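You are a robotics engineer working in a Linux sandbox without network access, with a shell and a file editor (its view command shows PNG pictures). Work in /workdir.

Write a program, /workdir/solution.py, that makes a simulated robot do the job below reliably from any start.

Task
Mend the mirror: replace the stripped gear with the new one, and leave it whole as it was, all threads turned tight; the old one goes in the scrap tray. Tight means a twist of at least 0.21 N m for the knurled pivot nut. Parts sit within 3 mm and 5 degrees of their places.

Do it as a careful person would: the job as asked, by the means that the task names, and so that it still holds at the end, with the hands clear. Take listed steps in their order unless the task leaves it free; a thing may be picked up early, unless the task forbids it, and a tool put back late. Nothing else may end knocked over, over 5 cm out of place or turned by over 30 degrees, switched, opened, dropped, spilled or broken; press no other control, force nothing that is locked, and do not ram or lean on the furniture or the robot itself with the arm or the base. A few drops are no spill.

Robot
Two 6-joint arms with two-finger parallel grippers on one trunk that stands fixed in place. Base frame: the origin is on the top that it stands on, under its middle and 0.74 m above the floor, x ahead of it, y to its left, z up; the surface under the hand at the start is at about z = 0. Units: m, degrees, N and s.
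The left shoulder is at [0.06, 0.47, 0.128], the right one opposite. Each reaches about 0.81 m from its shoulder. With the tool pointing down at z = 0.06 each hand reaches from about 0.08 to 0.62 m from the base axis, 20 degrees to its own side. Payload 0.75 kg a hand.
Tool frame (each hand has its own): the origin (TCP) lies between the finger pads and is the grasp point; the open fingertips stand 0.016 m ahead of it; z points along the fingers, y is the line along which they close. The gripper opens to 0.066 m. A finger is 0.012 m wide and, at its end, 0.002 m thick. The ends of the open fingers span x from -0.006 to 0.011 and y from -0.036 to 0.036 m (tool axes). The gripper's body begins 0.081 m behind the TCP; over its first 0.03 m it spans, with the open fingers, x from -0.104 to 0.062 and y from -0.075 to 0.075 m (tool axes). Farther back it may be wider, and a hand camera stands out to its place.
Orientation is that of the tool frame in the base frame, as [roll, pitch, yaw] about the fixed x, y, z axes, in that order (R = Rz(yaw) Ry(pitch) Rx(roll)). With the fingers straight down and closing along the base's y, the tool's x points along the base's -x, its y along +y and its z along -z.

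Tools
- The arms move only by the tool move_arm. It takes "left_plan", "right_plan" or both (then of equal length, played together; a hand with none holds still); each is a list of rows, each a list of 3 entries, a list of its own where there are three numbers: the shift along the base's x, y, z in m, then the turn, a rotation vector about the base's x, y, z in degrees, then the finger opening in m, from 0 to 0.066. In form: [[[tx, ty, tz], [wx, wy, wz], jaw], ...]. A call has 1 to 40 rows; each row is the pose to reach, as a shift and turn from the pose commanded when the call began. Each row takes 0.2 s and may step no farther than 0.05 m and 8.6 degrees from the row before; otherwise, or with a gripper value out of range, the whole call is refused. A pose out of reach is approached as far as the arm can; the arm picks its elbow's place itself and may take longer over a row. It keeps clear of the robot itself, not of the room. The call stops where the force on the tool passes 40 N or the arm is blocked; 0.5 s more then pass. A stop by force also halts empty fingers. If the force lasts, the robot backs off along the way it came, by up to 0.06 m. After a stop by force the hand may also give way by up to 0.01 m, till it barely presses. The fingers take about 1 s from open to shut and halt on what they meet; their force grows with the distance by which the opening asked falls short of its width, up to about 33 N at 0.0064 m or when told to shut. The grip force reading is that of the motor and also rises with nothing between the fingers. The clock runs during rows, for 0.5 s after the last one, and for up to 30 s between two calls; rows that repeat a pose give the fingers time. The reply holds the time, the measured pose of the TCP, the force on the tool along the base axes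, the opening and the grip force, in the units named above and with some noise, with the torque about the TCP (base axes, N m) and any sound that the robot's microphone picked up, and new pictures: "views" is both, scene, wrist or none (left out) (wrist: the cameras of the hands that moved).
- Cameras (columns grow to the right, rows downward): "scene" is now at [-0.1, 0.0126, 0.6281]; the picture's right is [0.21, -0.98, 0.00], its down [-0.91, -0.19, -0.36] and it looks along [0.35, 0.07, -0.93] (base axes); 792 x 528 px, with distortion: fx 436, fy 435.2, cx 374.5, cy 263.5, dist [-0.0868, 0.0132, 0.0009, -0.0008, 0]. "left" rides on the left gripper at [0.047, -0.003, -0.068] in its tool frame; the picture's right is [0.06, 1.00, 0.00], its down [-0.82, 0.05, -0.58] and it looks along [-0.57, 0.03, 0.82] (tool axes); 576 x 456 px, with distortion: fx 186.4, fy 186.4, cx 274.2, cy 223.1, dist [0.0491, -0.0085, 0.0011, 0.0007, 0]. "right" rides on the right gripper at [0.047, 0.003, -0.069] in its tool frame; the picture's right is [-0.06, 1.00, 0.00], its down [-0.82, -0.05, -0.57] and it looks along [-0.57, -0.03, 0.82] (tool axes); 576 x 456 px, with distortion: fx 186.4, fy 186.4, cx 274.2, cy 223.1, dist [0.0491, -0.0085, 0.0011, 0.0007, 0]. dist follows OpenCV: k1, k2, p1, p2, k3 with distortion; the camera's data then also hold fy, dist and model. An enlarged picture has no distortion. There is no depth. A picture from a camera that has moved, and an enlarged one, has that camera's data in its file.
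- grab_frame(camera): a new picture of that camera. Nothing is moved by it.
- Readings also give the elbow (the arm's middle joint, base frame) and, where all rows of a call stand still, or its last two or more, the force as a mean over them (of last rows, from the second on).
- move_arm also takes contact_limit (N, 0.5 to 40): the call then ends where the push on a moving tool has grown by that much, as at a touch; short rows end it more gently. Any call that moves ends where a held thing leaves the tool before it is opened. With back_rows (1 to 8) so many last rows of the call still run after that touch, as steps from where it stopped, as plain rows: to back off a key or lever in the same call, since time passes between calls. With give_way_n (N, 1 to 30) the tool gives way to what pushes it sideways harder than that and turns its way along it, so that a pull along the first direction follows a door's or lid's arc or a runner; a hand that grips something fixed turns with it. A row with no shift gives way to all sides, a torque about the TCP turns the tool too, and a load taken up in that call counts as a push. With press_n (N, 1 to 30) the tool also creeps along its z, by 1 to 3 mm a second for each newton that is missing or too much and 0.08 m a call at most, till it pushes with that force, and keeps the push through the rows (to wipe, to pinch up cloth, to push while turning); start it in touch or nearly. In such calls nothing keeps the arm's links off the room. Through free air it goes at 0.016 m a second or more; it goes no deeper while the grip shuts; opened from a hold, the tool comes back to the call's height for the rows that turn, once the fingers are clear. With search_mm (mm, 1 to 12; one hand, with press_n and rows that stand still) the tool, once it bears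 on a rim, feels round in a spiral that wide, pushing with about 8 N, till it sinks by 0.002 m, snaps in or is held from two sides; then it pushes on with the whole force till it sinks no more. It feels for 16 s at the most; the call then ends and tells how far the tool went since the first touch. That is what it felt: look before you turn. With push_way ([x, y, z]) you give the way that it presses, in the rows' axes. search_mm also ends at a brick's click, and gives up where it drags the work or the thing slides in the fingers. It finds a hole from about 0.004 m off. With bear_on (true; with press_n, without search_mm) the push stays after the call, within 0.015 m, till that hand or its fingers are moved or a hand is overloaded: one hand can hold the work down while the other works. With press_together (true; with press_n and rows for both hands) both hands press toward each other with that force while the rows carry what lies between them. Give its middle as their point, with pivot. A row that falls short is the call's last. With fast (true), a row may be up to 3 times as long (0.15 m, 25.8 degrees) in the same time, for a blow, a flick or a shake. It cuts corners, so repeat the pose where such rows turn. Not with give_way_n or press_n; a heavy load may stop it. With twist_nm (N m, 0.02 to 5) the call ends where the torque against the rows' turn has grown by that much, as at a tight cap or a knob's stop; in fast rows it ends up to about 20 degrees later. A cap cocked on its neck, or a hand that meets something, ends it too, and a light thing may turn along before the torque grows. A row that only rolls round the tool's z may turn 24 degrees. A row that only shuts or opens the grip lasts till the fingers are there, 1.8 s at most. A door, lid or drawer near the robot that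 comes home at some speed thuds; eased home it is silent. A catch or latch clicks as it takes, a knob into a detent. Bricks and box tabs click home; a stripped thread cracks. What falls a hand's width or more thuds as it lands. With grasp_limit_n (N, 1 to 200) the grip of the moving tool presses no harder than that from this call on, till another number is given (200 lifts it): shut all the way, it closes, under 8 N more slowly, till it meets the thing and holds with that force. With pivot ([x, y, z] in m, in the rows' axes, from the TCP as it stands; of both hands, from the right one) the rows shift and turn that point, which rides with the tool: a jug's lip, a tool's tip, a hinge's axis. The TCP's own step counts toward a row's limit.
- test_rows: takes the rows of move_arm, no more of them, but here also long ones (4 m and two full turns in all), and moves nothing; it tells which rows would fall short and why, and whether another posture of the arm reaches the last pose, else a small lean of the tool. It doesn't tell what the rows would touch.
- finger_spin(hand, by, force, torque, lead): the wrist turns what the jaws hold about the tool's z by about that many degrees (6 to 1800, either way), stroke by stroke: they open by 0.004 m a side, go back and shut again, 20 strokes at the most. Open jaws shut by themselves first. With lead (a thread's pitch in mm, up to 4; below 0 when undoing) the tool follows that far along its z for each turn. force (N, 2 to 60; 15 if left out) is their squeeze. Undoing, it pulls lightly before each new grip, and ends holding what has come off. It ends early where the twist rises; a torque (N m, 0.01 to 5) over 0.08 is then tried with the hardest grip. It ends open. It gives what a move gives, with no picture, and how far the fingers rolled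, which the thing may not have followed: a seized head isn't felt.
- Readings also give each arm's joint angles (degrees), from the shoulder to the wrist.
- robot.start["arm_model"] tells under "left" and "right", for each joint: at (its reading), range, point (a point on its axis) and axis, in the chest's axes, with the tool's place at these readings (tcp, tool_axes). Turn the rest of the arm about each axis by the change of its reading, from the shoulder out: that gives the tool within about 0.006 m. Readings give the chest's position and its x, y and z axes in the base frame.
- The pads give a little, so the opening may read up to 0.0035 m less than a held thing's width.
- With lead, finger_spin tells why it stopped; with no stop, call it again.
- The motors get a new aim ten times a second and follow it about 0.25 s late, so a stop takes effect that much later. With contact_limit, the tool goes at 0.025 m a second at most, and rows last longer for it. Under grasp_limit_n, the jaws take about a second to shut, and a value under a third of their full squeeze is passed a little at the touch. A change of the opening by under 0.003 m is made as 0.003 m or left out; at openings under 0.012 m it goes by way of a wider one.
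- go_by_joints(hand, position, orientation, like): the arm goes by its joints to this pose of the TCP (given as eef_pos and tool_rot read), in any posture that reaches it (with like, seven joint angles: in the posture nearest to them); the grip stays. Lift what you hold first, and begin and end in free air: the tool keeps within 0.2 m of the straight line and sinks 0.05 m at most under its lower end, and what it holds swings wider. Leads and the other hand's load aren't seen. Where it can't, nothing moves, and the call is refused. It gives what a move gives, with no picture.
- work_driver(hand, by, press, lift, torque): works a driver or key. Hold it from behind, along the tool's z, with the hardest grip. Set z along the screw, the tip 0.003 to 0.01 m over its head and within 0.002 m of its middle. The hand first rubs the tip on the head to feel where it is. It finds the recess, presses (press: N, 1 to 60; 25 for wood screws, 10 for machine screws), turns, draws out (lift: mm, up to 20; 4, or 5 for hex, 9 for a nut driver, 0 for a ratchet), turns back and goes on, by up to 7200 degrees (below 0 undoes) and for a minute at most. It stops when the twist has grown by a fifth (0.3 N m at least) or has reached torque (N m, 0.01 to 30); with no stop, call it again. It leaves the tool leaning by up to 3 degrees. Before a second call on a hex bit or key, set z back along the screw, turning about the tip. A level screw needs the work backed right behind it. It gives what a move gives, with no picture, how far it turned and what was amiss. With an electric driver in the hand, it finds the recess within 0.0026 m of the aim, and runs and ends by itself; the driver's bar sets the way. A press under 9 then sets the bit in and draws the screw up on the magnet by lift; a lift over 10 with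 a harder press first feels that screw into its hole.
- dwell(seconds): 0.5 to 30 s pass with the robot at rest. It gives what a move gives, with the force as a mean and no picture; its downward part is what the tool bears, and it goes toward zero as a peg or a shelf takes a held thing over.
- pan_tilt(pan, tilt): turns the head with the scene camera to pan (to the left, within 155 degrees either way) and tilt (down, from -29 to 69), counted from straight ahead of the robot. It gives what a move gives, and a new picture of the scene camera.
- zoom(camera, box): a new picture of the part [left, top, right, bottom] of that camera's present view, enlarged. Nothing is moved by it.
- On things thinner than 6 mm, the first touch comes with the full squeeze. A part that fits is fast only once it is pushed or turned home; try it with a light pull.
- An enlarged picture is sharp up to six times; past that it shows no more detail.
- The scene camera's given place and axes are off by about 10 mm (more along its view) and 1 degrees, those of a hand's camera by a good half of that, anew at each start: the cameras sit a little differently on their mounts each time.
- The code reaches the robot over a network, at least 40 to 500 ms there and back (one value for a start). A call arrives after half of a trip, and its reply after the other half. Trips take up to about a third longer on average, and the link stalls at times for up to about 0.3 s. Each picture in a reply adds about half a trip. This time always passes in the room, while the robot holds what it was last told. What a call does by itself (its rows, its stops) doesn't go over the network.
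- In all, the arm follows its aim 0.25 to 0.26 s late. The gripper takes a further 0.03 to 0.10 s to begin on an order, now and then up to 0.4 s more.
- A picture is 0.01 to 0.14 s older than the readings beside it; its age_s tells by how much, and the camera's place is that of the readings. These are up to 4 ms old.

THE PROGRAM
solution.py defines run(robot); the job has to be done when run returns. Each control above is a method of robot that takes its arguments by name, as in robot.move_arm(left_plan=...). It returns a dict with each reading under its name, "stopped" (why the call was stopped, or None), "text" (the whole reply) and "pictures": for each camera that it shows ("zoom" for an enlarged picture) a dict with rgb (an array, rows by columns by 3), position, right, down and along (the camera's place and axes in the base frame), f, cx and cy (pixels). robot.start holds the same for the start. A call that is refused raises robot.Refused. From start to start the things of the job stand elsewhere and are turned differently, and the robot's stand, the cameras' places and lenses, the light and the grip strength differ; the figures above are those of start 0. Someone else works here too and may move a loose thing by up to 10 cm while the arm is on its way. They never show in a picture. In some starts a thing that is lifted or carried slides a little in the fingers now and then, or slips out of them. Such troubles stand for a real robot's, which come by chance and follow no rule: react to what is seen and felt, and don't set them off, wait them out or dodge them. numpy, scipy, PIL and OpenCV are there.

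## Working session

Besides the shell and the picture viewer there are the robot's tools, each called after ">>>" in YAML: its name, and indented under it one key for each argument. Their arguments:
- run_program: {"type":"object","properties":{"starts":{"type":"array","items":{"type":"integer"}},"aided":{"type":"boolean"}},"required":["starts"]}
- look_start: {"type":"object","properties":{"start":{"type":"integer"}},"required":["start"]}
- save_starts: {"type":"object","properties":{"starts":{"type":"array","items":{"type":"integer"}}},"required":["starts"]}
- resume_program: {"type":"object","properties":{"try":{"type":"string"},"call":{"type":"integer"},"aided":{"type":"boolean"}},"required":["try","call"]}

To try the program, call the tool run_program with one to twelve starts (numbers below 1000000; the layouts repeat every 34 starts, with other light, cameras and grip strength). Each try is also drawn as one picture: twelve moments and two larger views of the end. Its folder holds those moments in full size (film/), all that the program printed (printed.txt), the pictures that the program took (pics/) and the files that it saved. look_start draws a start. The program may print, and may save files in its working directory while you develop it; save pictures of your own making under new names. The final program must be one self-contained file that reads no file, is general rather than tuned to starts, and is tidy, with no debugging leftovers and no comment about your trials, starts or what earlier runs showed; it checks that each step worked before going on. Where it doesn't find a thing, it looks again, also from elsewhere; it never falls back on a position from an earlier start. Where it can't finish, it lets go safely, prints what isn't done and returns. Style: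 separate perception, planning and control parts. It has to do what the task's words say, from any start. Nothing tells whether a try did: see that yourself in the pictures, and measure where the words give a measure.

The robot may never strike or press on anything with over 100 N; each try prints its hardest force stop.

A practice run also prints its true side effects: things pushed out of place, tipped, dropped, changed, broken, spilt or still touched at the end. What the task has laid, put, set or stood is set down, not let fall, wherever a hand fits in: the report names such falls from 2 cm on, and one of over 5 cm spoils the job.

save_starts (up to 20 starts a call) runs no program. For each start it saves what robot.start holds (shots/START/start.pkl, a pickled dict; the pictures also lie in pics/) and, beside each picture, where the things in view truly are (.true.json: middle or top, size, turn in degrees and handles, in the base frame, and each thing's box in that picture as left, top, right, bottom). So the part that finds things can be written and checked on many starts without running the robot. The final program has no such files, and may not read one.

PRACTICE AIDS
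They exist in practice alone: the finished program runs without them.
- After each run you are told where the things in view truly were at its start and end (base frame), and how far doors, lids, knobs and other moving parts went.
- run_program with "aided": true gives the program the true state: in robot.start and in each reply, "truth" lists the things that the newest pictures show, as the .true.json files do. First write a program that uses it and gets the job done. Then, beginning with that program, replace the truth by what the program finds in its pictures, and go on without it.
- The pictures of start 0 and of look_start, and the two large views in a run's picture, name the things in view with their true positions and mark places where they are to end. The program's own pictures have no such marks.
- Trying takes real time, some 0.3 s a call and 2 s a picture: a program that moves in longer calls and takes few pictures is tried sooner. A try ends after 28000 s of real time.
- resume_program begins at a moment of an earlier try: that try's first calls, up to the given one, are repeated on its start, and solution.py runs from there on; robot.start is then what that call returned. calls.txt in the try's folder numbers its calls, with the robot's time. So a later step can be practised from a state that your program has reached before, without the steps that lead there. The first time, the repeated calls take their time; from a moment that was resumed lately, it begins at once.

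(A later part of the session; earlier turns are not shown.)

```bash
cd /workdir && cat src/c3_scene.py src/d1_paths.py src/d2_plans.py
```

```text
# ---- The bench as a whole ------------------------------------------------------------

WORK_AREA = grid(np.arange(-0.06, 0.481, 0.02), np.arange(-0.44, 0.441, 0.02), [0.0])


class Colours:
    """Masks of a wide view's pixels, told apart by how their colour differs from the table's."""

    def __init__(self, shot):
        logs = np.log(cv2.GaussianBlur(shot.rgb.astype(np.float32), (0, 0), 1.0) + 8)
        pixels = shot.project(WORK_AREA[WORK_AREA[:, 0] < 0.3])
        pixels = pixels[shot.shows(pixels)]
        samples = logs[shot.cells(pixels)] if len(pixels) > 30 else logs.reshape(-1, 3)
        samples = samples[samples.sum(1) >= np.median(samples.sum(1))]
        red, green, blue = np.moveaxis(logs - np.median(samples, 0), 2, 0)
        warmth, light = red - blue, (red + green + blue) / 3
        shadowed = cv2.morphologyEx(light, cv2.MORPH_BLACKHAT, np.ones((9, 9))) > 0.22
        self.table = (warmth > -0.11) & (warmth < 0.25) & (light > -0.75) & ~shadowed
        self.print = (cv2.dilate(((warmth < -0.11) & (light > -0.35)).astype(np.uint8), np.ones((5, 5))) > 0) & shadowed
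        self.blue = (red - green < -0.3) & (blue > green)
        self.red = red - green > 0.7
        self.gold = (warmth > 0.45) & (green - blue > 1.2 * (red - green))
        self.green = (green - red > 0.3) & (green - blue > 0.05)


def blobs(shot, mask, height):
    """The patches of a mask near the work area, largest first, each as its area and its points on a level."""
    labels, _ = ndimage.label(mask & shot.free)
    found = []
    for index, box in enumerate(ndimage.find_objects(labels), 1):
        rows, columns = np.nonzero(labels[box] == index)
        if len(rows) >= 6:
            pixels = np.c_[columns + box[1].start, rows + box[0].start]
            points = shot.on_level(pixels[::1 + len(rows) // 500], height)
            way = points.mean(0) - shot.eye
            area = len(rows) * (way @ shot.frame[:3, 2]) ** 3 / abs(way[2]) / shot.focal.prod()
            if np.all(abs(points.mean(0) - WORK_AREA.mean(0)) < [0.42, 0.62, 1.0]):
                found.append((float(area), points))
    return sorted(found, key=lambda blob: -blob[0])


def best_match(shot, places, headings, probes):
    """Of many poses on the table, the one at which sets of a thing's points best lie on their masks.

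    probes gives, for a pose, the pairs of points and mask. Returns the share that match, and the pose.
    """
    best = (0.0, None)
    for heading in headings:
        shares = []
        for points, mask in probes(upright(places.mean(0), heading)):
            pixels = shot.project(places[:, None] + points @ about_z(heading).T)
            shown = shot.shows(pixels)
            shares.append((mask[shot.cells(pixels)] & shown).sum(1) / (shown.sum(1) + 2))
        shares = np.mean(shares, 0)
        if shares.max() > best[0]:
            best = (float(shares.max()), upright(places[shares.argmax()], heading))
    return best


def spot_mirror(shot, mounted):
    """The mirror's pose in a wide view, found by way of its blue head; None if it does not show."""
    fits = []
    for area, points in blobs(shot, Colours(shot).blue, 0.14)[:2]:
        long_way = np.linalg.svd(points - points.mean(0), full_matrices=False)[2][0]
        for way in (long_way, -long_way) if area > 0.002 else ():
            guess = upright(points.mean(0) * [1, 1, 0] - 0.17 * way, np.arctan2(way[1], way[0]))
            fits.append(find_mirror(shot, guess, mounted, 0.012))
    best = max(fits, key=lambda fit: fit.support, default=None)
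    note("spot mirror", [round(f.support, 2) for f in fits])
    return best.frame if best and best.support > 0.45 else None


def spot_tray(shot, mirror):
    """The red tray's pose, or None. The mirror's head is left out, since it reflects the tray."""
    red, shot = Colours(shot).red, shot.without([HEAD.moved(mirror)])

    def probes(frame):
        eye = place(inverse(frame), shot.eye)
        return [(box_outline(Solid(TRAY.frame, TRAY.half + [margin, margin, 0]), eye, 0.007)[:, :3], mask)
                for margin, mask in ((-0.014, red), (-0.006, red), (0.004, ~red), (0.012, ~red))]

    patches = [points for area, points in blobs(shot, red, 0.02) if area > 0.001]
    if not patches:
        return None
    across = np.arange(-0.056, 0.057, 0.008)
    _, frame = best_match(shot, patches[0].mean(0) * [1, 1, 0] + grid(across, across, [0.0]),
                          np.arange(0, 180, 10) * DEG, probes)
    share, frame = best_match(shot, frame[:3, 3] + grid(across, across, [0.0]) / 4,
                              heading_of(frame) + np.arange(-9, 10, 3) * DEG, probes)
    note("spot tray", share)
    return frame if share > 0.75 else None


def spot_board(shot, mirror):
    """The pose of the leaflet's board beside the mirror, or None: a printed sheet with table round its foot."""
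    colours = Colours(shot)
    sheet = (cv2.dilate(colours.print.astype(np.uint8), np.ones((35, 35))) > 0) & ~colours.table
    across, heights = np.linspace(-0.2, 0.2, 9), [0.01, 0.05, 0.1, 0.15]
    inside = grid([0.0], across, heights) @ about_y(-BOARD_LEAN)
    outside = np.vstack([grid([0.0], [-0.225, 0.225], heights) @ about_y(-BOARD_LEAN), grid([-0.015], across, [0.0])])
    matches = []
    for side in (-1, 1):
        places = place(mirror, grid(np.arange(-0.35, 0.351, 0.01), side * np.arange(0.08, 0.5, 0.01), [0.0]))
        matches.append(best_match(shot, places, heading_of(mirror) + side * np.arange(60, 121, 4) * DEG,
                                  lambda frame: [(inside, sheet), (outside, colours.table)]))
    share, frame = max(matches, key=lambda match: match[0])
    note("spot board", [round(m[0], 2) for m in matches])
    return frame if share > 0.65 else None


def spot_bare_table(shot, solids):
    """For each place of the work area: 1 if it is bare table, -1 if something unknown shows there, 0 if it is hidden."""
    table = cv2.morphologyEx(Colours(shot).table.astype(np.uint8), cv2.MORPH_CLOSE, np.ones((3, 3))) > 0
    around = np.vstack([circle(radius, 0.0, 14)[:, :3] for radius in (0.008, 0.020, 0.032)])
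    pixels = shot.project(WORK_AREA[:, None] + around)
    shown = shot.without(solids, 0.012).shows(pixels)
    return np.where((shown & ~table[shot.cells(pixels)]).any(1), -1, shown.all(1))


def spot_likely_places(shot, part, solids):
    """Places, likeliest first, where a wide view shows something like a part apart from the known solids."""
    colours = Colours(shot)
    strange = cv2.morphologyEx((~colours.table).astype(np.uint8), cv2.MORPH_CLOSE, np.ones((7, 7))) > 0
    mask = {NEW_GEAR: colours.gold, SPRING: colours.green}.get(part, strange)
    size = 4 * part.body.half[0] * part.body.half[1]
    found = [(abs(np.log(area / size)) + np.ptp(points, axis=0).max() / np.sqrt(area), points.mean(0))
             for area, points in blobs(shot.without(solids, 0.004), mask, part.height / 2) if 0.08 < area / size < 4]
    return [upright(middle * [1, 1, 0]) for _, middle in sorted(found, key=lambda blob: blob[0])]

# ======================================================================================
# Planning
# ======================================================================================

def straight_path(chain, start, goal):
    """Joint angles along the straight way from one tool pose to another."""
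    step = difference(goal, start)
    count = 2 + int(length(step[3:]) / 0.01 + length(step[:3]) / (5 * DEG))
    return np.array([chain.joints(nudged(start, share * step)) for share in np.linspace(0, 1, count)])


def swing_path(chain, start, goal, detour):
    """Joint angles from one tool pose to another, swinging round the shoulder, and aside by a detour's angle."""
    def polar(tool):
        joints = chain.joints(tool)
        out = tool[:3, 3] - chain.shoulder
        bearing = np.arctan2(out[1], out[0])
        roll = bearing - joints[0] + joints[5]
        lean = turn_vector(about_z(-bearing) @ tool[:3, :3] @ about_z(-roll) @ about_y(-np.pi))
        return np.r_[bearing, np.hypot(*out[:2]), tool[2, 3], roll, lean]

    def tool_at(bearing, radius, height, roll, *lean):
        position = chain.shoulder * [1, 1, 0] + about_z(bearing) @ [radius, 0, height]
        return pose(position, about_z(bearing) @ turn(lean) @ about_y(np.pi) @ about_z(roll))

    first, last = polar(start), polar(goal)
    count = 2 + int(max(abs(last - first) / [3 * DEG, 0.015, 0.015, 10 * DEG, 0.1, 0.1, 0.1]) + abs(detour) / DEG)
    way = np.linspace(first, last, count)
    way[:, 0] += detour * np.sin(np.linspace(0, np.pi, count))
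    return np.array([chain.joints(tool_at(*between)) for between in way])


def paced(chain, path, pace):
    """Joint angles row by row along a path, within the steps allowed, easing in and out."""
    tools = [chain.tool(joints) for joints in path]
    steps = np.array([difference(after, before) for before, after in zip(tools, tools[1:])])
    rolls_only = np.ptp(path[:, :5], axis=0).max() < 1e-6
    effort = np.maximum(np.linalg.norm(steps[:, 3:], axis=1) / pace,
                        np.linalg.norm(steps[:, :3], axis=1) / ((22 if rolls_only else 6.5) * DEG))
    effort = np.r_[0, np.cumsum(effort + 1e-9)]
    ease = [0.3, 0.65] if effort[-1] > 2 and pace > 0.01 else []
    speeds = np.array(ease + [1.0] * int(np.ceil(effort[-1] - 2 * sum(ease))) + ease[::-1])
    marks = np.r_[0, np.cumsum(speeds)] / speeds.sum() * effort[-1]
    return np.stack([np.interp(marks, effort, angles) for angles in path.T], 1)


def space_over(half_width, height):
    return grid([-half_width, half_width], [-half_width, half_width], [0.0, height])


def zoom_box(shot, points):
    """The part of a view that holds the points, in the view's own proportions."""
    pixels = np.clip(shot.project(points), 0, shot.size)
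    low, high = pixels.min(0), pixels.max(0)
    size = shot.size * np.clip(((high - low) / shot.size).max(), 0.2, 0.9)
    corner = np.clip((low + high - size) / 2, 0, shot.size - size)
    return [int(value) for value in np.r_[corner, corner + size]]


class Bench:
    """What is known of the bench: the mirror, the tray, other things, and where the parts are."""

    def __init__(self):
        self.mirror = None
        self.tray = None
        self.clutter = []
        self.table = np.zeros(len(WORK_AREA), int)
        self.mounted = [OLD_GEAR, RING, SPRING, NUT, COVER]
        self.lying = {}
        self.last_seen = {}

    def lose(self, part):
        """Note that a part is no longer known to lie where it did."""
        if part in self.lying:
            self.last_seen[part] = self.lying.pop(part)

    def free_spots(self):
        """Places that lie among those seen to be bare table, and where nothing unknown showed."""
        bare = WORK_AREA[self.table > 0, :2]
        if len(bare) < 50:
            raise Trouble("too little of the table is to be seen")
        return WORK_AREA[(self.table >= 0) & (Delaunay(bare).find_simplex(WORK_AREA[:, :2], tol=1e-6) >= 0)]

    def standing(self, frame):
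        """The pose at which a part that is let go at this one comes to stand."""
        floors = [PLATE.moved(self.mirror)]
        if COVER in self.mounted:
            floors.append(COVER.body.moved(self.mirror @ COVER.mounted))
        if self.tray is not None:
            floors.append(TRAY_BOTTOM.moved(self.tray))
        under = [floor for floor in floors if np.all(abs(place(inverse(floor.frame), frame[:3, 3])) < floor.half + UP)]
        return levelled(frame, max((floor.top for floor in under), default=0.0))

    def obstacles(self, besides=None):
        """The solids to keep clear of. With a part to be taken, that and all below it is left out."""
        solids = [*ROBOT_BODY, *self.clutter]
        solids += [solid.moved(self.mirror) for solid in MIRROR_BODY]
        solids += [part.body.moved(self.mirror @ part.mounted) for part in self.mounted if part is not besides]
        solids += [part.body.moved(frame) for part, frame in self.lying.items() if part is not besides]
        if self.tray is not None:
            solids += [wall.moved(self.tray) for wall in TRAY_WALLS]
        floor = self.lying[besides][2, 3] if besides in self.lying else 0.0
        return [solid for solid in solids if floor < 0.006 or solid.top > floor + 0.008]


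AMPLE_ROOM = 0.03


def clearances(chain, postures, shape, solids):
    """Room round the arm, and round the shape at its tool, in each posture; -1 where it is out of range."""
    elbows, wrists, tools = map(np.array, zip(*map(chain.links, postures)))
    hand = shape @ tools[:, :3, :3].transpose(0, 2, 1) + tools[:, None, :3, 3]
    share = np.linspace(0, 1, 8)[:, None]
    arm = np.concatenate([elbows[:, None] + share * (wrists - elbows)[:, None],
                          wrists[:, None] + share[::3] * 0.08 * tools[:, None, :3, 2]], 1)
    room = np.full(len(postures), AMPLE_ROOM)
    for solid in solids:
        room = np.minimum(room, solid.distance(arm).min(1) - ARM_RADIUS)
        near = solid.distance(tools[:, :3, 3]) < 0.22
        if near.any():
            room[near] = np.minimum(room[near], solid.distance(hand[near]).min(1))
    return np.where([chain.allows(joints) for joints in postures], room, -1.0)


def lifted(chain, tool, height, reach=1.0):
    """The tool raised to a height, and drawn in toward the shoulder as far as the arm needs."""
    tool = raised(tool, max(0.0, height - tool[2, 3]))
    wrist = tool[:3, 3] - chain.HAND * tool[:3, 2] - chain.shoulder
    out = np.hypot(*wrist[:2])
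    most = min(reach, np.sqrt(max(0.01, 0.595**2 - wrist[2] ** 2)))
    return shifted(tool, wrist * [1, 1, 0] * min(0.0, most / out - 1))


def plan_view(chain, position, heading, shape, solids):
    """A pose with the fingers down, at or near a position, that the arm reaches with room to spare."""
    across = np.arange(-0.06, 0.061, 0.02)
    for shift in sorted(grid(across, across, np.arange(0.0, 0.13, 0.02)), key=lambda step: length(step * [2, 2, 1])):
        tool = lifted(chain, hanging(position + shift, heading), position[2] + shift[2])
        if clearances(chain, [chain.joints(tool)], shape, solids)[0] > 0.025:
            return tool
    raise Trouble("there is no room for the hand to look from")


def plan_side_view(chain, mirror):
    """The nearest place over the table beside the mirror's head that the arm on that side reaches."""
    aside = 0.13 * np.sign(mirror[:2, 1] @ mirror[:2, 3])
    places = place(mirror, grid(np.arange(0.0, 0.5, 0.02), [aside], [0.28]))
    return places[np.argmax(np.linalg.norm((places - chain.shoulder)[:, :2], axis=1) < 0.47)]


def route(chain, start, goal, shape, solids):
    """The lowest and straightest way from one tool pose to another that keeps well clear of things."""
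    best = (-np.inf, None)
    detours = np.array([0, 10, -10, 20, -20]) * DEG
    for detour, height, reach in product(detours, (0.13, 0.19, 0.25, 0.32, 0.38), (1.0, 0.33)):
        first, last = lifted(chain, start, height, reach), lifted(chain, goal, height, reach)
        path = np.vstack([straight_path(chain, start, first), swing_path(chain, first, last, detour),
                          straight_path(chain, last, goal)])
        room = clearances(chain, path, shape, solids)
        way = np.array([chain.tool(joints)[:3, 3] for joints in path])
        wanted = np.minimum(*(room[end] + 0.2 * np.linalg.norm(way - way[end], axis=1) for end in (0, -1)))
        spare = (room - np.minimum(wanted, 0.025)).min() - 0.01 * abs(detour)
        if spare > -0.003 - 0.01 * abs(detour) and room[-1] > 0:
            return path
        if room.min() > min(0.004, room[0] - 0.001, max(0.001, room[-1]) - 0.001) and spare > best[0]:
            best = (spare, path)
    if best[1] is None:
        raise Trouble("there is no clear way for the arm")
    return best[1]


def tool_on(part, heading, lean=0.0):
    """The tool's pose, in a part's frame, when it grips the part."""
    pinch = 0.004
    axes = about_z(heading) @ about_y(lean) @ np.diag([1.0, -1.0, -1.0])
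    off_axis = 0.0 if part is NUT else 0.002
    return pose([0, 0, part.grip_height + pinch], axes) @ pose([-off_axis, 0, pinch - TIP_AHEAD])


@dataclass
class Choice:
    """A tool pose with the room that the arm has in it and on the way down to it."""
    tool: np.ndarray
    room: float
    merit: float


LEAST_ROOM, FAIR_ROOM, GOOD_ROOM = 0.004, 0.008, 0.015
UPRIGHT_ONLY = (0.0,)
ANY_LEAN = np.array([0, -15, 15, -30, 30]) * DEG
HEADINGS = np.arange(-180, 180, 15) * DEG


def ranked(choices):
    return sorted(choices, key=lambda choice: -choice.merit)


def rank_tools(chain, tools, shape, solids, drawbacks=0.0):
    """Several poses for the same purpose, the roomiest and least awkward first."""
    tools = np.array(tools)
    postures = np.array([chain.joints(tool) for tool in tools])
    room = clearances(chain, postures, shape, solids)
    for rise in (0.03, 0.06, 0.10, 0.15):
        open_ = np.flatnonzero(room > 0)
        if len(open_):
            above = [chain.joints(lifted(chain, tools[k], tools[k, 2, 3] + rise)) for k in open_]
            room[open_] = np.minimum(room[open_], clearances(chain, above, shape, solids))
    stretched = np.maximum(0.0, 50 * DEG - postures[:, 2])
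    leans = np.array([tilt_of(tool) for tool in tools])
    awkward = 0.012 * leans + 0.0015 * postures[:, 5] ** 2 + 0.015 * stretched + drawbacks
    merits = np.where(room < LEAST_ROOM, room - 1 - 0.1 * awkward, np.sqrt(abs(room) * AMPLE_ROOM) - awkward)
    return ranked(map(Choice, tools, room, merits))


def plan_grasps(chain, part, frame, solids, leans=UPRIGHT_ONLY):
    """Ways to take a part that stands at this pose. Upright, the cover is taken the way it goes back on."""
    headings = HEADINGS if part is not COVER else [np.pi] if leans is UPRIGHT_ONLY else [0.0, np.pi]
    tools = [frame @ tool_on(part, heading, lean) for heading in headings for lean in leans]
    return rank_tools(chain, tools, hand_points(part.opening), solids)


def loaded_shape(part, grip, gap):
    return np.vstack([hand_points(gap), place(grip, part.points)])


def plan_releases(chain, part, grip, position, solids, tips=UPRIGHT_ONLY):
    """Ways to stand a part, held at this pose in the tool's frame, at a position; tipped, it comes down on its edge."""
    held = upright([0, 0, 0], -heading_of(inverse(grip))) @ inverse(grip)
    tools = [pose(position + part.radius * abs(np.sin(tip)) * UP, about_z(heading) @ about_y(tip)) @ held
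             for tip in tips for heading in HEADINGS]
    drawbacks = np.repeat(0.02 * np.abs(tips), len(HEADINGS))
    return rank_tools(chain, tools, loaded_shape(part, grip, part.parting), solids, drawbacks)


def plan_parking(bench, chain, part, grip, taker=None, taker_leans=UPRIGHT_ONLY):
    """Where to stand a held part on the table, so that the arm or another one can take it again."""
    solids = [solid.grown(0.012) if solid in ROBOT_BODY else solid for solid in bench.obstacles()]
    spots = bench.free_spots()
    apart = np.min([solid.distance(spots + 0.01 * UP) for solid in solids], 0) - part.body.half[0]
    for other in bench.lying.values():
        apart = np.minimum(apart, np.linalg.norm(spots - other[:3, 3], axis=1) - 0.05)
    reaches = [np.linalg.norm((spots - arm.shoulder)[:, :2], axis=1) for arm in (chain, taker or chain)]
    costs = (np.linalg.norm(spots - bench.mirror[:3, 3], axis=1) + 6 * np.maximum(0, 0.045 - apart)
             + sum(np.maximum(0, reach - 0.3) + 2 * np.maximum(0, reach - 0.52) for reach in reaches))
    usable = np.flatnonzero((apart > 0.010) & (np.maximum(*reaches) < 0.70))
    best = None
    for tips in (UPRIGHT_ONLY, ANY_LEAN) if taker is not None and part.teeth else (UPRIGHT_ONLY,):
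        for index in usable[np.argsort(costs[usable])][:80]:
            choice = plan_releases(chain, part, grip, spots[index], solids, tips)[0]
            if taker is not None and choice.room > LEAST_ROOM:
                taken = plan_grasps(taker, part, levelled(choice.tool @ grip), solids, taker_leans)[0]
                choice = Choice(choice.tool, min(choice.room, taken.room), min(choice.merit, taken.merit))
            if best is None or choice.merit > best.merit + 0.002:
                best = choice
            if best.merit > 0.024:
                break
        if best is not None and best.room > GOOD_ROOM:
            break
    if best is None:
        raise Trouble(f"there is no room on the table for the {part.name}")
    return best


def plan_handover_on_cover(bench, chain, part, grip, taker):
    """How to stand a held part on the mounted cover, for another arm to take it from there."""
    top = bench.mirror @ raised(COVER.mounted, COVER.height)
    solids = [solid for solid in bench.obstacles() if solid.top > top[2, 3] + 0.008]
    choice = plan_releases(chain, part, grip, top[:3, 3], solids)[0]
    taken = plan_grasps(taker, part, top, solids, ANY_LEAN)[0]
    return Choice(choice.tool, min(choice.room, taken.room), min(choice.merit, taken.merit))


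def plan_scrapping(bench, chain, part, grip):
    """Ways to lay a held part in the tray: level and in the middle, where there is room for that."""
    spots = place(bench.tray, grid(np.linspace(-0.033, 0.033, 7), np.linspace(-0.018, 0.018, 5), [TRAY_FLOOR]))
    solids = bench.obstacles()
    return ranked(choice for spot in spots for choice in plan_releases(chain, part, grip, spot, solids, ANY_LEAN))


def plan_strokes(chain, tool, solids):
    """The widest range of roll angles, up to a good half turn, that the hand can sweep at a pose."""
    rolls = np.arange(-160, 161, 10) * DEG
    postures = np.tile(chain.joints(tool), (len(rolls), 1))
    postures[:, 5] = rolls
    free = clearances(chain, postures, hand_points(WIDE_OPEN), solids) > 0.012
    low = high = int(abs(rolls - chain.joints(tool)[5]).argmin())
    for _ in range(len(rolls)):
        low -= int(high - low < 22 and low > 0 and free[low - 1])
        high += int(high - low < 22 and high < len(rolls) - 1 and free[high + 1])
    if high - low < 3:
        raise Trouble("there is no room to turn the nut")
    return rolls[low], rolls[high]
```

```bash
cd /workdir && cat src/e1_arm.py src/e2_hand.py src/f1_lookout.py
```

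```text
# ======================================================================================
# Control
# ======================================================================================

class Link:
    """The robot's controls, with the newest readings and the sounds that came back from them."""

    def __init__(self, robot):
        self.robot = robot
        self.readings = dict(robot.start)
        self.sounds = ""

    def call(self, control, **arguments):
        try:
            reply = getattr(self.robot, control)(**arguments)
        except self.robot.Refused as refusal:
            raise Trouble(f"{control} was refused: {refusal}") from refusal
        self.readings.update(reply)
        self.sounds += str(reply.get("heard") or "")
        return reply


class Arm:
    """One arm with its gripper and camera. Poses and joint angles here are the true ones.

    The motors read each joint off by an offset, which pictures of the mirror reveal. Each
    joint also rests off its aim by a sag, and trails it by its friction while it moves.
    """

    FRICTION = np.array([0.15, 0.60, 0.38, 0.16, 0.18, 0.13]) * DEG
    STILL = np.array([0.03, 0.05, 0.04, 0.06, 0.05, 0.15]) * DEG
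    MOST_ROWS = 40

    def __init__(self, link, name):
        self.link, self.name = link, name
        self.chain = Kinematics(1 if name == "left" else -1)
        self.aim, self.anchored = self.read_pose, False
        self.jaw = WIDE_OPEN
        self.offsets = np.zeros(6)
        self.sag = np.zeros(6)
        self.lens = Shot(link.call("grab_frame", camera=name)["pictures"][name])
        self.given_mount = inverse(self.read_pose) @ self.lens.frame
        self.mount = self.given_mount

    # ---- Readings

    def reading(self, what):
        return np.array(self.link.readings[f"{self.name}_{what}"], float)

    @property
    def read_pose(self):
        axes = Rotation.from_euler("xyz", self.reading("tool_rot"), degrees=True).as_matrix()
        return pose(self.reading("eef_pos"), axes)

    @property
    def joints(self):
        return self.chain.joints(self.read_pose) + self.offsets

    @property
    def pose(self):
        return self.chain.tool(self.joints)

    @property
    def gap(self):
        return float(self.reading("finger_gap"))

    @property
    def push(self):
        """The upward force on the tool; the joints' friction adds a few newtons to it."""
        return float(self.reading("contact_force")[2])

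    @property
    def twist(self):
        """The torque on the tool about the vertical; it is above zero against tightening a nut."""
        return float(self.reading("ft_torque")[2])

    # ---- Pictures

    def look(self, points=None):
        """A shot from the hand's camera: the whole view, or enlarged around some points."""
        if points is None:
            picture = self.link.call("grab_frame", camera=self.name)["pictures"][self.name]
        else:
            self.lens.frame = self.pose @ self.mount
            picture = self.link.call("zoom", camera=self.name, box=zoom_box(self.lens, points))["pictures"]["zoom"]
        shot = Shot(picture, self.pose @ self.mount)
        mask_fingers(shot, self.pose, self.gap)
        return shot

    def calibrate_camera(self):
        """Find how the camera sits on the hand from what it sees of the fingers."""
        shots, gaps = [], []
        for gap in (WIDE_OPEN, 0.028):
            if gap < WIDE_OPEN:
                self.set_jaw(gap)
            shot = self.look(place(self.pose, grid([-0.022, 0.016], [-0.04, 0.04], [-0.005, TIP_AHEAD])))
            shot.frame, shot.free[:] = self.given_mount, True
            shots.append(shot)
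            gaps.append(self.gap)
        self.jaw = WIDE_OPEN
        fit = find_fingers(shots, gaps)
        if fit.support > 0.7:
            self.mount = inverse(fit.frame) @ self.given_mount
        return fit.support > 0.7

    # ---- Motion

    def plan_for(self, aims):
        """The rows that lead through aims given as read poses."""
        steps = [difference(aim, self.aim) for aim in aims]
        return {f"{self.name}_plan": [[step[3:].tolist(), (step[:3] / DEG).tolist(), self.jaw] for step in steps]}

    def send(self, aims, **options):
        """Play aims given as read poses; returns why the robot stopped, if it did."""
        for first in range(0, len(aims), self.MOST_ROWS):
            batch = aims[first:first + self.MOST_ROWS]
            reply = self.link.call("move_arm", **self.plan_for(batch), **options)
            stopped = reply["stopped"] or reply.get(f"{self.name} hand out of reach, approached as far as the arm can")
            self.aim = self.read_pose if stopped else batch[-1]
            if stopped:
                self.anchored = False
                return stopped
        return None

    def can_follow(self, path):
        """Ask the robot whether it would follow a path of joint angles to its end."""
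        aims = [self.aim_for(path[index]) for index in np.linspace(0, len(path) - 1, self.MOST_ROWS).astype(int)]
        return f"{self.name} hand would fall short" not in self.link.call("test_rows", **self.plan_for(aims))

    def aim_for(self, joints, moving=0):
        reach = np.hypot(*(self.chain.links(joints)[1] - self.chain.shoulder)[:2])
        weight = np.array([0, -2.1 * reach, -0.45, 0, 0, 0]) * DEG
        return self.chain.tool(joints - self.offsets + weight + self.sag + moving * self.FRICTION)

    def anchor(self):
        """Command the present pose outright, since rows count from a command that is not read back."""
        aim = self.aim_for(self.joints)
        angles = Rotation.from_matrix(aim[:3, :3]).as_euler("xyz", degrees=True)
        with suppress(Trouble):
            self.link.call("go_by_joints", hand=self.name, position=aim[:3, 3].tolist(),
                           orientation=angles.tolist(), like=self.reading("joint angles").tolist())
            self.aim, self.anchored = aim, True

    def follow(self, path, pace=0.035, free=True, **options):
        """Move along a path of joint angles, at most pace metres a row.

        In free air, what the joints then miss corrects their sag. Against something it is the push.
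        """
        rows = paced(self.chain, path, pace)
        aims, moving, turned_at = [], np.zeros(6), rows[0].copy()
        for joints in rows[1:]:
            gone = abs(joints - turned_at) > self.STILL
            moving = np.where(gone, np.sign(joints - turned_at), moving)
            turned_at = np.where(gone, joints, turned_at)
            aims.append(self.aim_for(joints, moving))
        if free:
            aims += [aims[-1], self.aim_for(rows[-1])]
        stopped = self.send(aims, **options)
        if free and not stopped:
            self.sag += np.clip(0.5 * (rows[-1] - self.joints) * abs(moving), -0.3 * DEG, 0.3 * DEG)
        return stopped

    def line_to(self, goal, pace=0.02, **options):
        return self.follow(straight_path(self.chain, self.pose, goal), pace, **options)

    def settle(self, goal, within=0.0006, tries=5):
        """Correct the pose until it is this near the goal sideways, and nearly so in height."""
        for _ in range(tries):
            miss = difference(goal, self.pose)
            if length(miss[3:5]) < within and abs(miss[5]) < 2 * within and length(miss[:3]) < 12 * within:
                return True
            if self.line_to(goal):
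                break
        return False

    def set_jaw(self, opening, **options):
        self.jaw = float(np.clip(opening, 0.0, WIDE_OPEN))
        return self.send([self.aim], **options)


class Hand(Arm):
    """An arm at work on the bench. grip is the pose of its load in the tool's frame."""

    FULL_GRIP = 200
    TOUCH, FIRM = 9.0, 16.0

    def __init__(self, link, name, bench):
        super().__init__(link, name)
        self.bench, self.partner = bench, None
        self.load, self.grip = None, None
        self.resting, self.calibrated = False, False

    @property
    def shape(self):
        return hand_points(self.jaw) if self.load is None else loaded_shape(self.load, self.grip, self.gap)

    @property
    def hulls(self):
        """Sets of points that enclose the arm's links, the hand and its load."""
        elbow, wrist, tool = self.chain.links(self.joints)
        spine = [self.chain.shoulder, elbow, wrist, place(tool, [0, 0, -0.12])]
        return [rounded(ends, 0.06) for ends in zip(spine, spine[1:])] + [rounded(place(tool, self.shape), 0.012)]

    # ---- Moving

    def send(self, aims, **options):
        stopped = super().send(aims, **options)
        if self.load is not None and not self.spans(self.load):
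            part = self.load
            self.bench.last_seen[part] = self.let_go()
            raise Trouble(f"the {part.name} slipped from the fingers")
        return stopped

    def travel(self, goal, to_rest=False):
        """Go to a pose by a clear way, once the other arm is out of the way."""
        if not to_rest:
            self.partner.rest()
        if not self.anchored:
            self.anchor()
        self.resting = False
        stopped = self.follow(route(self.chain, self.pose, goal, self.shape, self.bench.obstacles()))
        if stopped:
            raise Trouble(f"the {self.name} arm was stopped: {stopped}")
        self.resting = to_rest

    def first_in_reach(self, choices, least_room):
        """The first of these tool poses that has room, and that the robot will go to beside its own body."""
        for choice in [choice for choice in choices if choice.room > least_room][:15]:
            above = lifted(self.chain, choice.tool, choice.tool[2, 3] + 0.09)
            descent = straight_path(self.chain, above, raised(choice.tool, -0.004))
            with suppress(Trouble):
                way = route(self.chain, self.pose, above, self.shape, self.bench.obstacles())
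                if clearances(self.chain, descent, self.shape, ROBOT_BODY).min() >= AMPLE_ROOM:
                    return choice.tool
                self.partner.rest()
                if self.can_follow(np.vstack([way, descent])):
                    return choice.tool
        return None

    def go_to_view(self, position, heading):
        self.jaw = WIDE_OPEN
        self.travel(plan_view(self.chain, position, heading, self.shape, self.bench.obstacles()))

    def rest(self):
        if not self.resting:
            self.travel(hanging(self.chain.shoulder + [0.2, 0.0, 0.14], np.pi), to_rest=True)

    def rise(self, height, pace=0.012):
        self.line_to(lifted(self.chain, self.pose, self.pose[2, 3] + height), pace)

    def lower_to(self, goal):
        """Aim down at a pose; returns how far above it the tool stays."""
        self.line_to(goal, 0.006, free=False)
        return self.pose[2, 3] - goal[2, 3]

    def feel_down(self, goal, hardness=TOUCH):
        """Go down toward a pose in short steps until something bears the tool; returns the height left.

        Bearing shows as a rise of the push, and of the height by which the soft arm trails its aim.
        """
        left, strains = self.pose[2, 3] - goal[2, 3], [6.0]
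        for aim in np.linspace(left, 0.0, 2 + int(max(0.0, left) / 0.0026))[1:]:
            lag = self.lower_to(raised(goal, aim))
            strain = self.push + 1500 * lag
            note("feel", round(1e3 * aim, 1), round(1e3 * lag, 1), self.push, quiet=True)
            if strain > np.median(strains) + hardness:
                break
            strains.append(strain)
        return self.pose[2, 3] - goal[2, 3]

    def relax(self):
        """Stop pushing."""
        self.send([self.aim_for(self.joints)])

    def roll_by(self, angle):
        """Turn about the tool's own axis, clockwise as seen from the wrist."""
        shares = np.linspace(0, 1, 2 + int(abs(angle) / (22 * DEG)))[1:]
        self.send([self.aim @ upright([0, 0, 0], share * angle) for share in shares])

    def roll_to(self, roll):
        """Turn about the tool's own axis to this angle of the last joint."""
        self.roll_by(roll - self.offsets[5] - self.chain.joints(self.aim)[5])

    def steady_twist(self, readings=4):
        twists = []
        for _ in range(readings):
            self.link.call("dwell", seconds=0.5)
            twists.append(self.twist)
        return float(np.mean(twists))

    # ---- Holding

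    def spans(self, part):
        return -0.0055 < self.gap - 2 * part.radius < 0.0012

    def close_on(self, part, frame, force=FULL_GRIP):
        """Shut the fingers on a part that stands at this pose."""
        self.set_jaw(0.0, grasp_limit_n=force)
        if not self.spans(part):
            self.set_jaw(part.opening)
            raise Trouble(f"the fingers missed the {part.name}")
        self.load, self.grip = part, inverse(self.pose) @ frame
        self.grip[1, 3] = 0.0

    def let_go(self, opening=None):
        """Open the fingers; returns the pose at which the load stays."""
        part, frame = self.load, self.pose @ self.grip
        self.load = None
        self.set_jaw(opening or part.opening)
        return frame

    # ---- Seeing

    def look(self, points=None, past_load=False):
        shot = super().look(points)
        if past_load and self.load is not None:
            shot.mask_out(place(self.pose @ self.grip, self.load.points))
        return shot

    def see(self, frame, half_width, height):
        """An enlarged shot of the space over a pose."""
        return self.look(place(frame, space_over(half_width, height)), past_load=True)

    def see_load(self):
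        """Measure how the load sits in the fingers; returns whether it could be made out."""
        part = self.load
        shot = self.look(place(self.pose @ self.grip, 1.2 * part.points)).within(self.pose)
        fit = fit_held(shot, part, self.grip)
        note("load", part.name, fit, self.grip)
        if fit.support > 0.5:
            self.grip = fit.frame
        return fit.support > 0.5

    def level_by(self, seen, known, doubt):
        """Work out the joints' offsets from a thing as just seen, whose pose is known but for some doubt."""
        read, in_tool = self.joints - self.offsets, inverse(self.pose) @ seen

        def misses(offsets):
            frame = self.chain.tool(read + offsets) @ in_tool
            return np.r_[difference(frame, known) / doubt, offsets / (1.2 * DEG)]

        self.offsets = least_squares(misses, self.offsets).x
        note("offsets", np.degrees(self.offsets).round(1).tolist())
        return self.pose @ in_tool


# ======================================================================================
# The job
# ======================================================================================

class Lookout:
    """Keeps what is known of the bench up to date, with the head's camera and the hands' cameras."""

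    TILT = 69
    # How far, in turn and shift, a hand's view of the mirror may differ from what was known of it.
    FROM_OVERVIEW = np.array([0.1 * DEG, 0.1 * DEG, 1.2 * DEG, 0.01, 0.01, 0.0005])
    FROM_OTHER_HAND = np.array([0.4 * DEG, 0.4 * DEG, 0.8 * DEG, 0.002, 0.002, 0.002])

    def __init__(self, link, bench, hands):
        self.link, self.bench, self.hands = link, bench, hands
        self.head_shift = np.zeros(3)

    def head_shot(self, picture):
        return Shot(picture, shifted(Shot.given_frame(picture), self.head_shift))

    def overview(self, pan=0, tilt=TILT):
        shot = self.head_shot(self.link.call("pan_tilt", pan=pan, tilt=tilt)["pictures"]["scene"])
        for hand in self.hands:
            shot.mask_out(*hand.hulls)
        return shot

    def survey(self):
        """Find the mirror and what stands round it. The mirror's height corrects that of the head's camera."""
        bench = self.bench
        for pan, tilt in ((0, self.TILT), (30, 62), (-30, 62), (0, 50)):
            shot = self.overview(pan, tilt)
            mirror = spot_mirror(shot, bench.mounted)
            if mirror is not None:
                bench.mirror, self.head_shift = levelled(mirror), -mirror[2, 3] * UP
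                shot.frame = shifted(shot.frame, self.head_shift)
                board = spot_board(shot, bench.mirror)
                bench.clutter = [] if board is None else [solid.moved(board) for solid in BOARD]
                self.look_round(shot)
                return
        raise Trouble("the mirror is not to be seen")

    def look_round(self, shot=None):
        """See afresh where the table is bare and where the tray stands."""
        bench, shot = self.bench, shot or self.overview()
        self.note_tray(shot)
        table = spot_bare_table(shot, bench.obstacles())
        bench.table = np.where(table == 0, bench.table, table)

    def note_tray(self, shot):
        tray = spot_tray(shot, self.bench.mirror)
        if tray is not None:
            self.bench.tray = tray
        return tray is not None

    def calibrate(self, hand, at_post):
        """Learn how the hand's camera sits, and from a view of the mirror how the arm's readings are off."""
        bench, known = self.bench, levelled(self.bench.mirror)
        if hand.calibrated:
            return
        position = place(known, 0.28 * UP) if at_post else plan_side_view(hand.chain, known)
        outward = -known[:3, 0] if at_post else position - known[:3, 3]
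        hand.go_to_view(position, np.arctan2(outward[1], outward[0]))
        if not hand.calibrate_camera():
            raise Trouble(f"the {hand.name} camera does not show the fingers")
        shot = hand.look(place(known, grid([-0.135, 0.12], [-0.08, 0.08], [0.0, 0.11])))
        fit = find_mirror(shot, known, bench.mounted, 0.03)
        note("find mirror", hand.name, fit, known)
        if fit.support < 0.5:
            raise Trouble(f"the {hand.name} camera does not find the mirror")
        seen = hand.level_by(fit.frame, known, self.FROM_OVERVIEW if at_post else self.FROM_OTHER_HAND)
        if at_post:
            bench.mirror = seen
            self.sight_post(hand)
            bench.mirror = hand.level_by(bench.mirror, known, self.FROM_OVERVIEW)
            shift = (bench.mirror - known)[:3, 3] * [1, 1, 0]
            self.head_shift += shift
            bench.clutter = [solid.moved(pose(shift)) for solid in bench.clutter]
        hand.calibrated = True

    def sight_post(self, hand, covered=None):
        """Go over the post and refine the mirror's pose from there; returns the closest shot."""
        bench = self.bench
        covered = COVER in bench.mounted if covered is None else covered
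        hand.travel(bench.mirror @ hanging([0.016, 0, 0.21] if covered else [0, 0, 0.18], np.pi))
        shots = [hand.look(place(bench.mirror, grid([-0.10, 0.10], [-0.065, 0.065], [0.01, 0.09])), past_load=True)]
        if not covered:
            shots.append(hand.see(raised(bench.mirror, 0.07), 0.028, 0.075))
        fit = fit_mirror(shots, bench.mirror, bench.mounted)
        note("sight post", "", fit, bench.mirror)
        if fit.support < 0.4:
            raise Trouble("the hand's camera has lost the mirror")
        bench.mirror = fit.frame
        return shots[-1]

    def view_from_hand(self, hand, place_, heading, height):
        hand.go_to_view(np.r_[place_[:2], height], heading)
        return hand.look(), hand.look

    def view_from_head(self):
        shot = self.overview()
        self.look_round(shot)
        return shot, lambda points: self.head_shot(
            self.link.call("zoom", camera="scene", box=zoom_box(shot, points))["pictures"]["zoom"])

    def views(self, last_seen):
        """Wide shots of the table, each with the means to enlarge a part of it."""
        hands = sorted((hand for hand in self.hands if hand.load is None), key=lambda hand: hand.resting)
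        if last_seen is not None and hands:
            self.calibrate(hands[0], at_post=False)
            yield self.view_from_hand(hands[0], last_seen[:3, 3], heading_of(hands[0].pose), 0.26)
        yield self.view_from_head()
        for hand in hands:
            self.calibrate(hand, at_post=False)
            side = np.sign(hand.chain.shoulder[1])
            for x, y, heading in ((0.30, 0.08, 90), (0.30, 0.30, 90), (0.03, 0.24, 180), (0.20, 0.20, 0)):
                yield self.view_from_hand(hand, np.array([x, side * y, 0]), side * heading * DEG, 0.30)

    def search(self, part):
        """Look for a part where it was last seen, and then all over the table."""
        bench = self.bench
        for shot, enlarge in self.views(bench.last_seen.get(part)):
            for guess in spot_likely_places(shot, part, bench.obstacles())[:5]:
                close = enlarge(place(guess, space_over(part.body.half[0] + 0.03, part.height)))
                fit = find_part(close, part, guess, 0.025)
                note("search", part.name, fit, guess, guess[:3, 3])
                if fit.support > 0.6:
                    bench.lying[part] = bench.standing(fit.frame)
                    return
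        raise Trouble(f"the {part.name} is not to be found")
```

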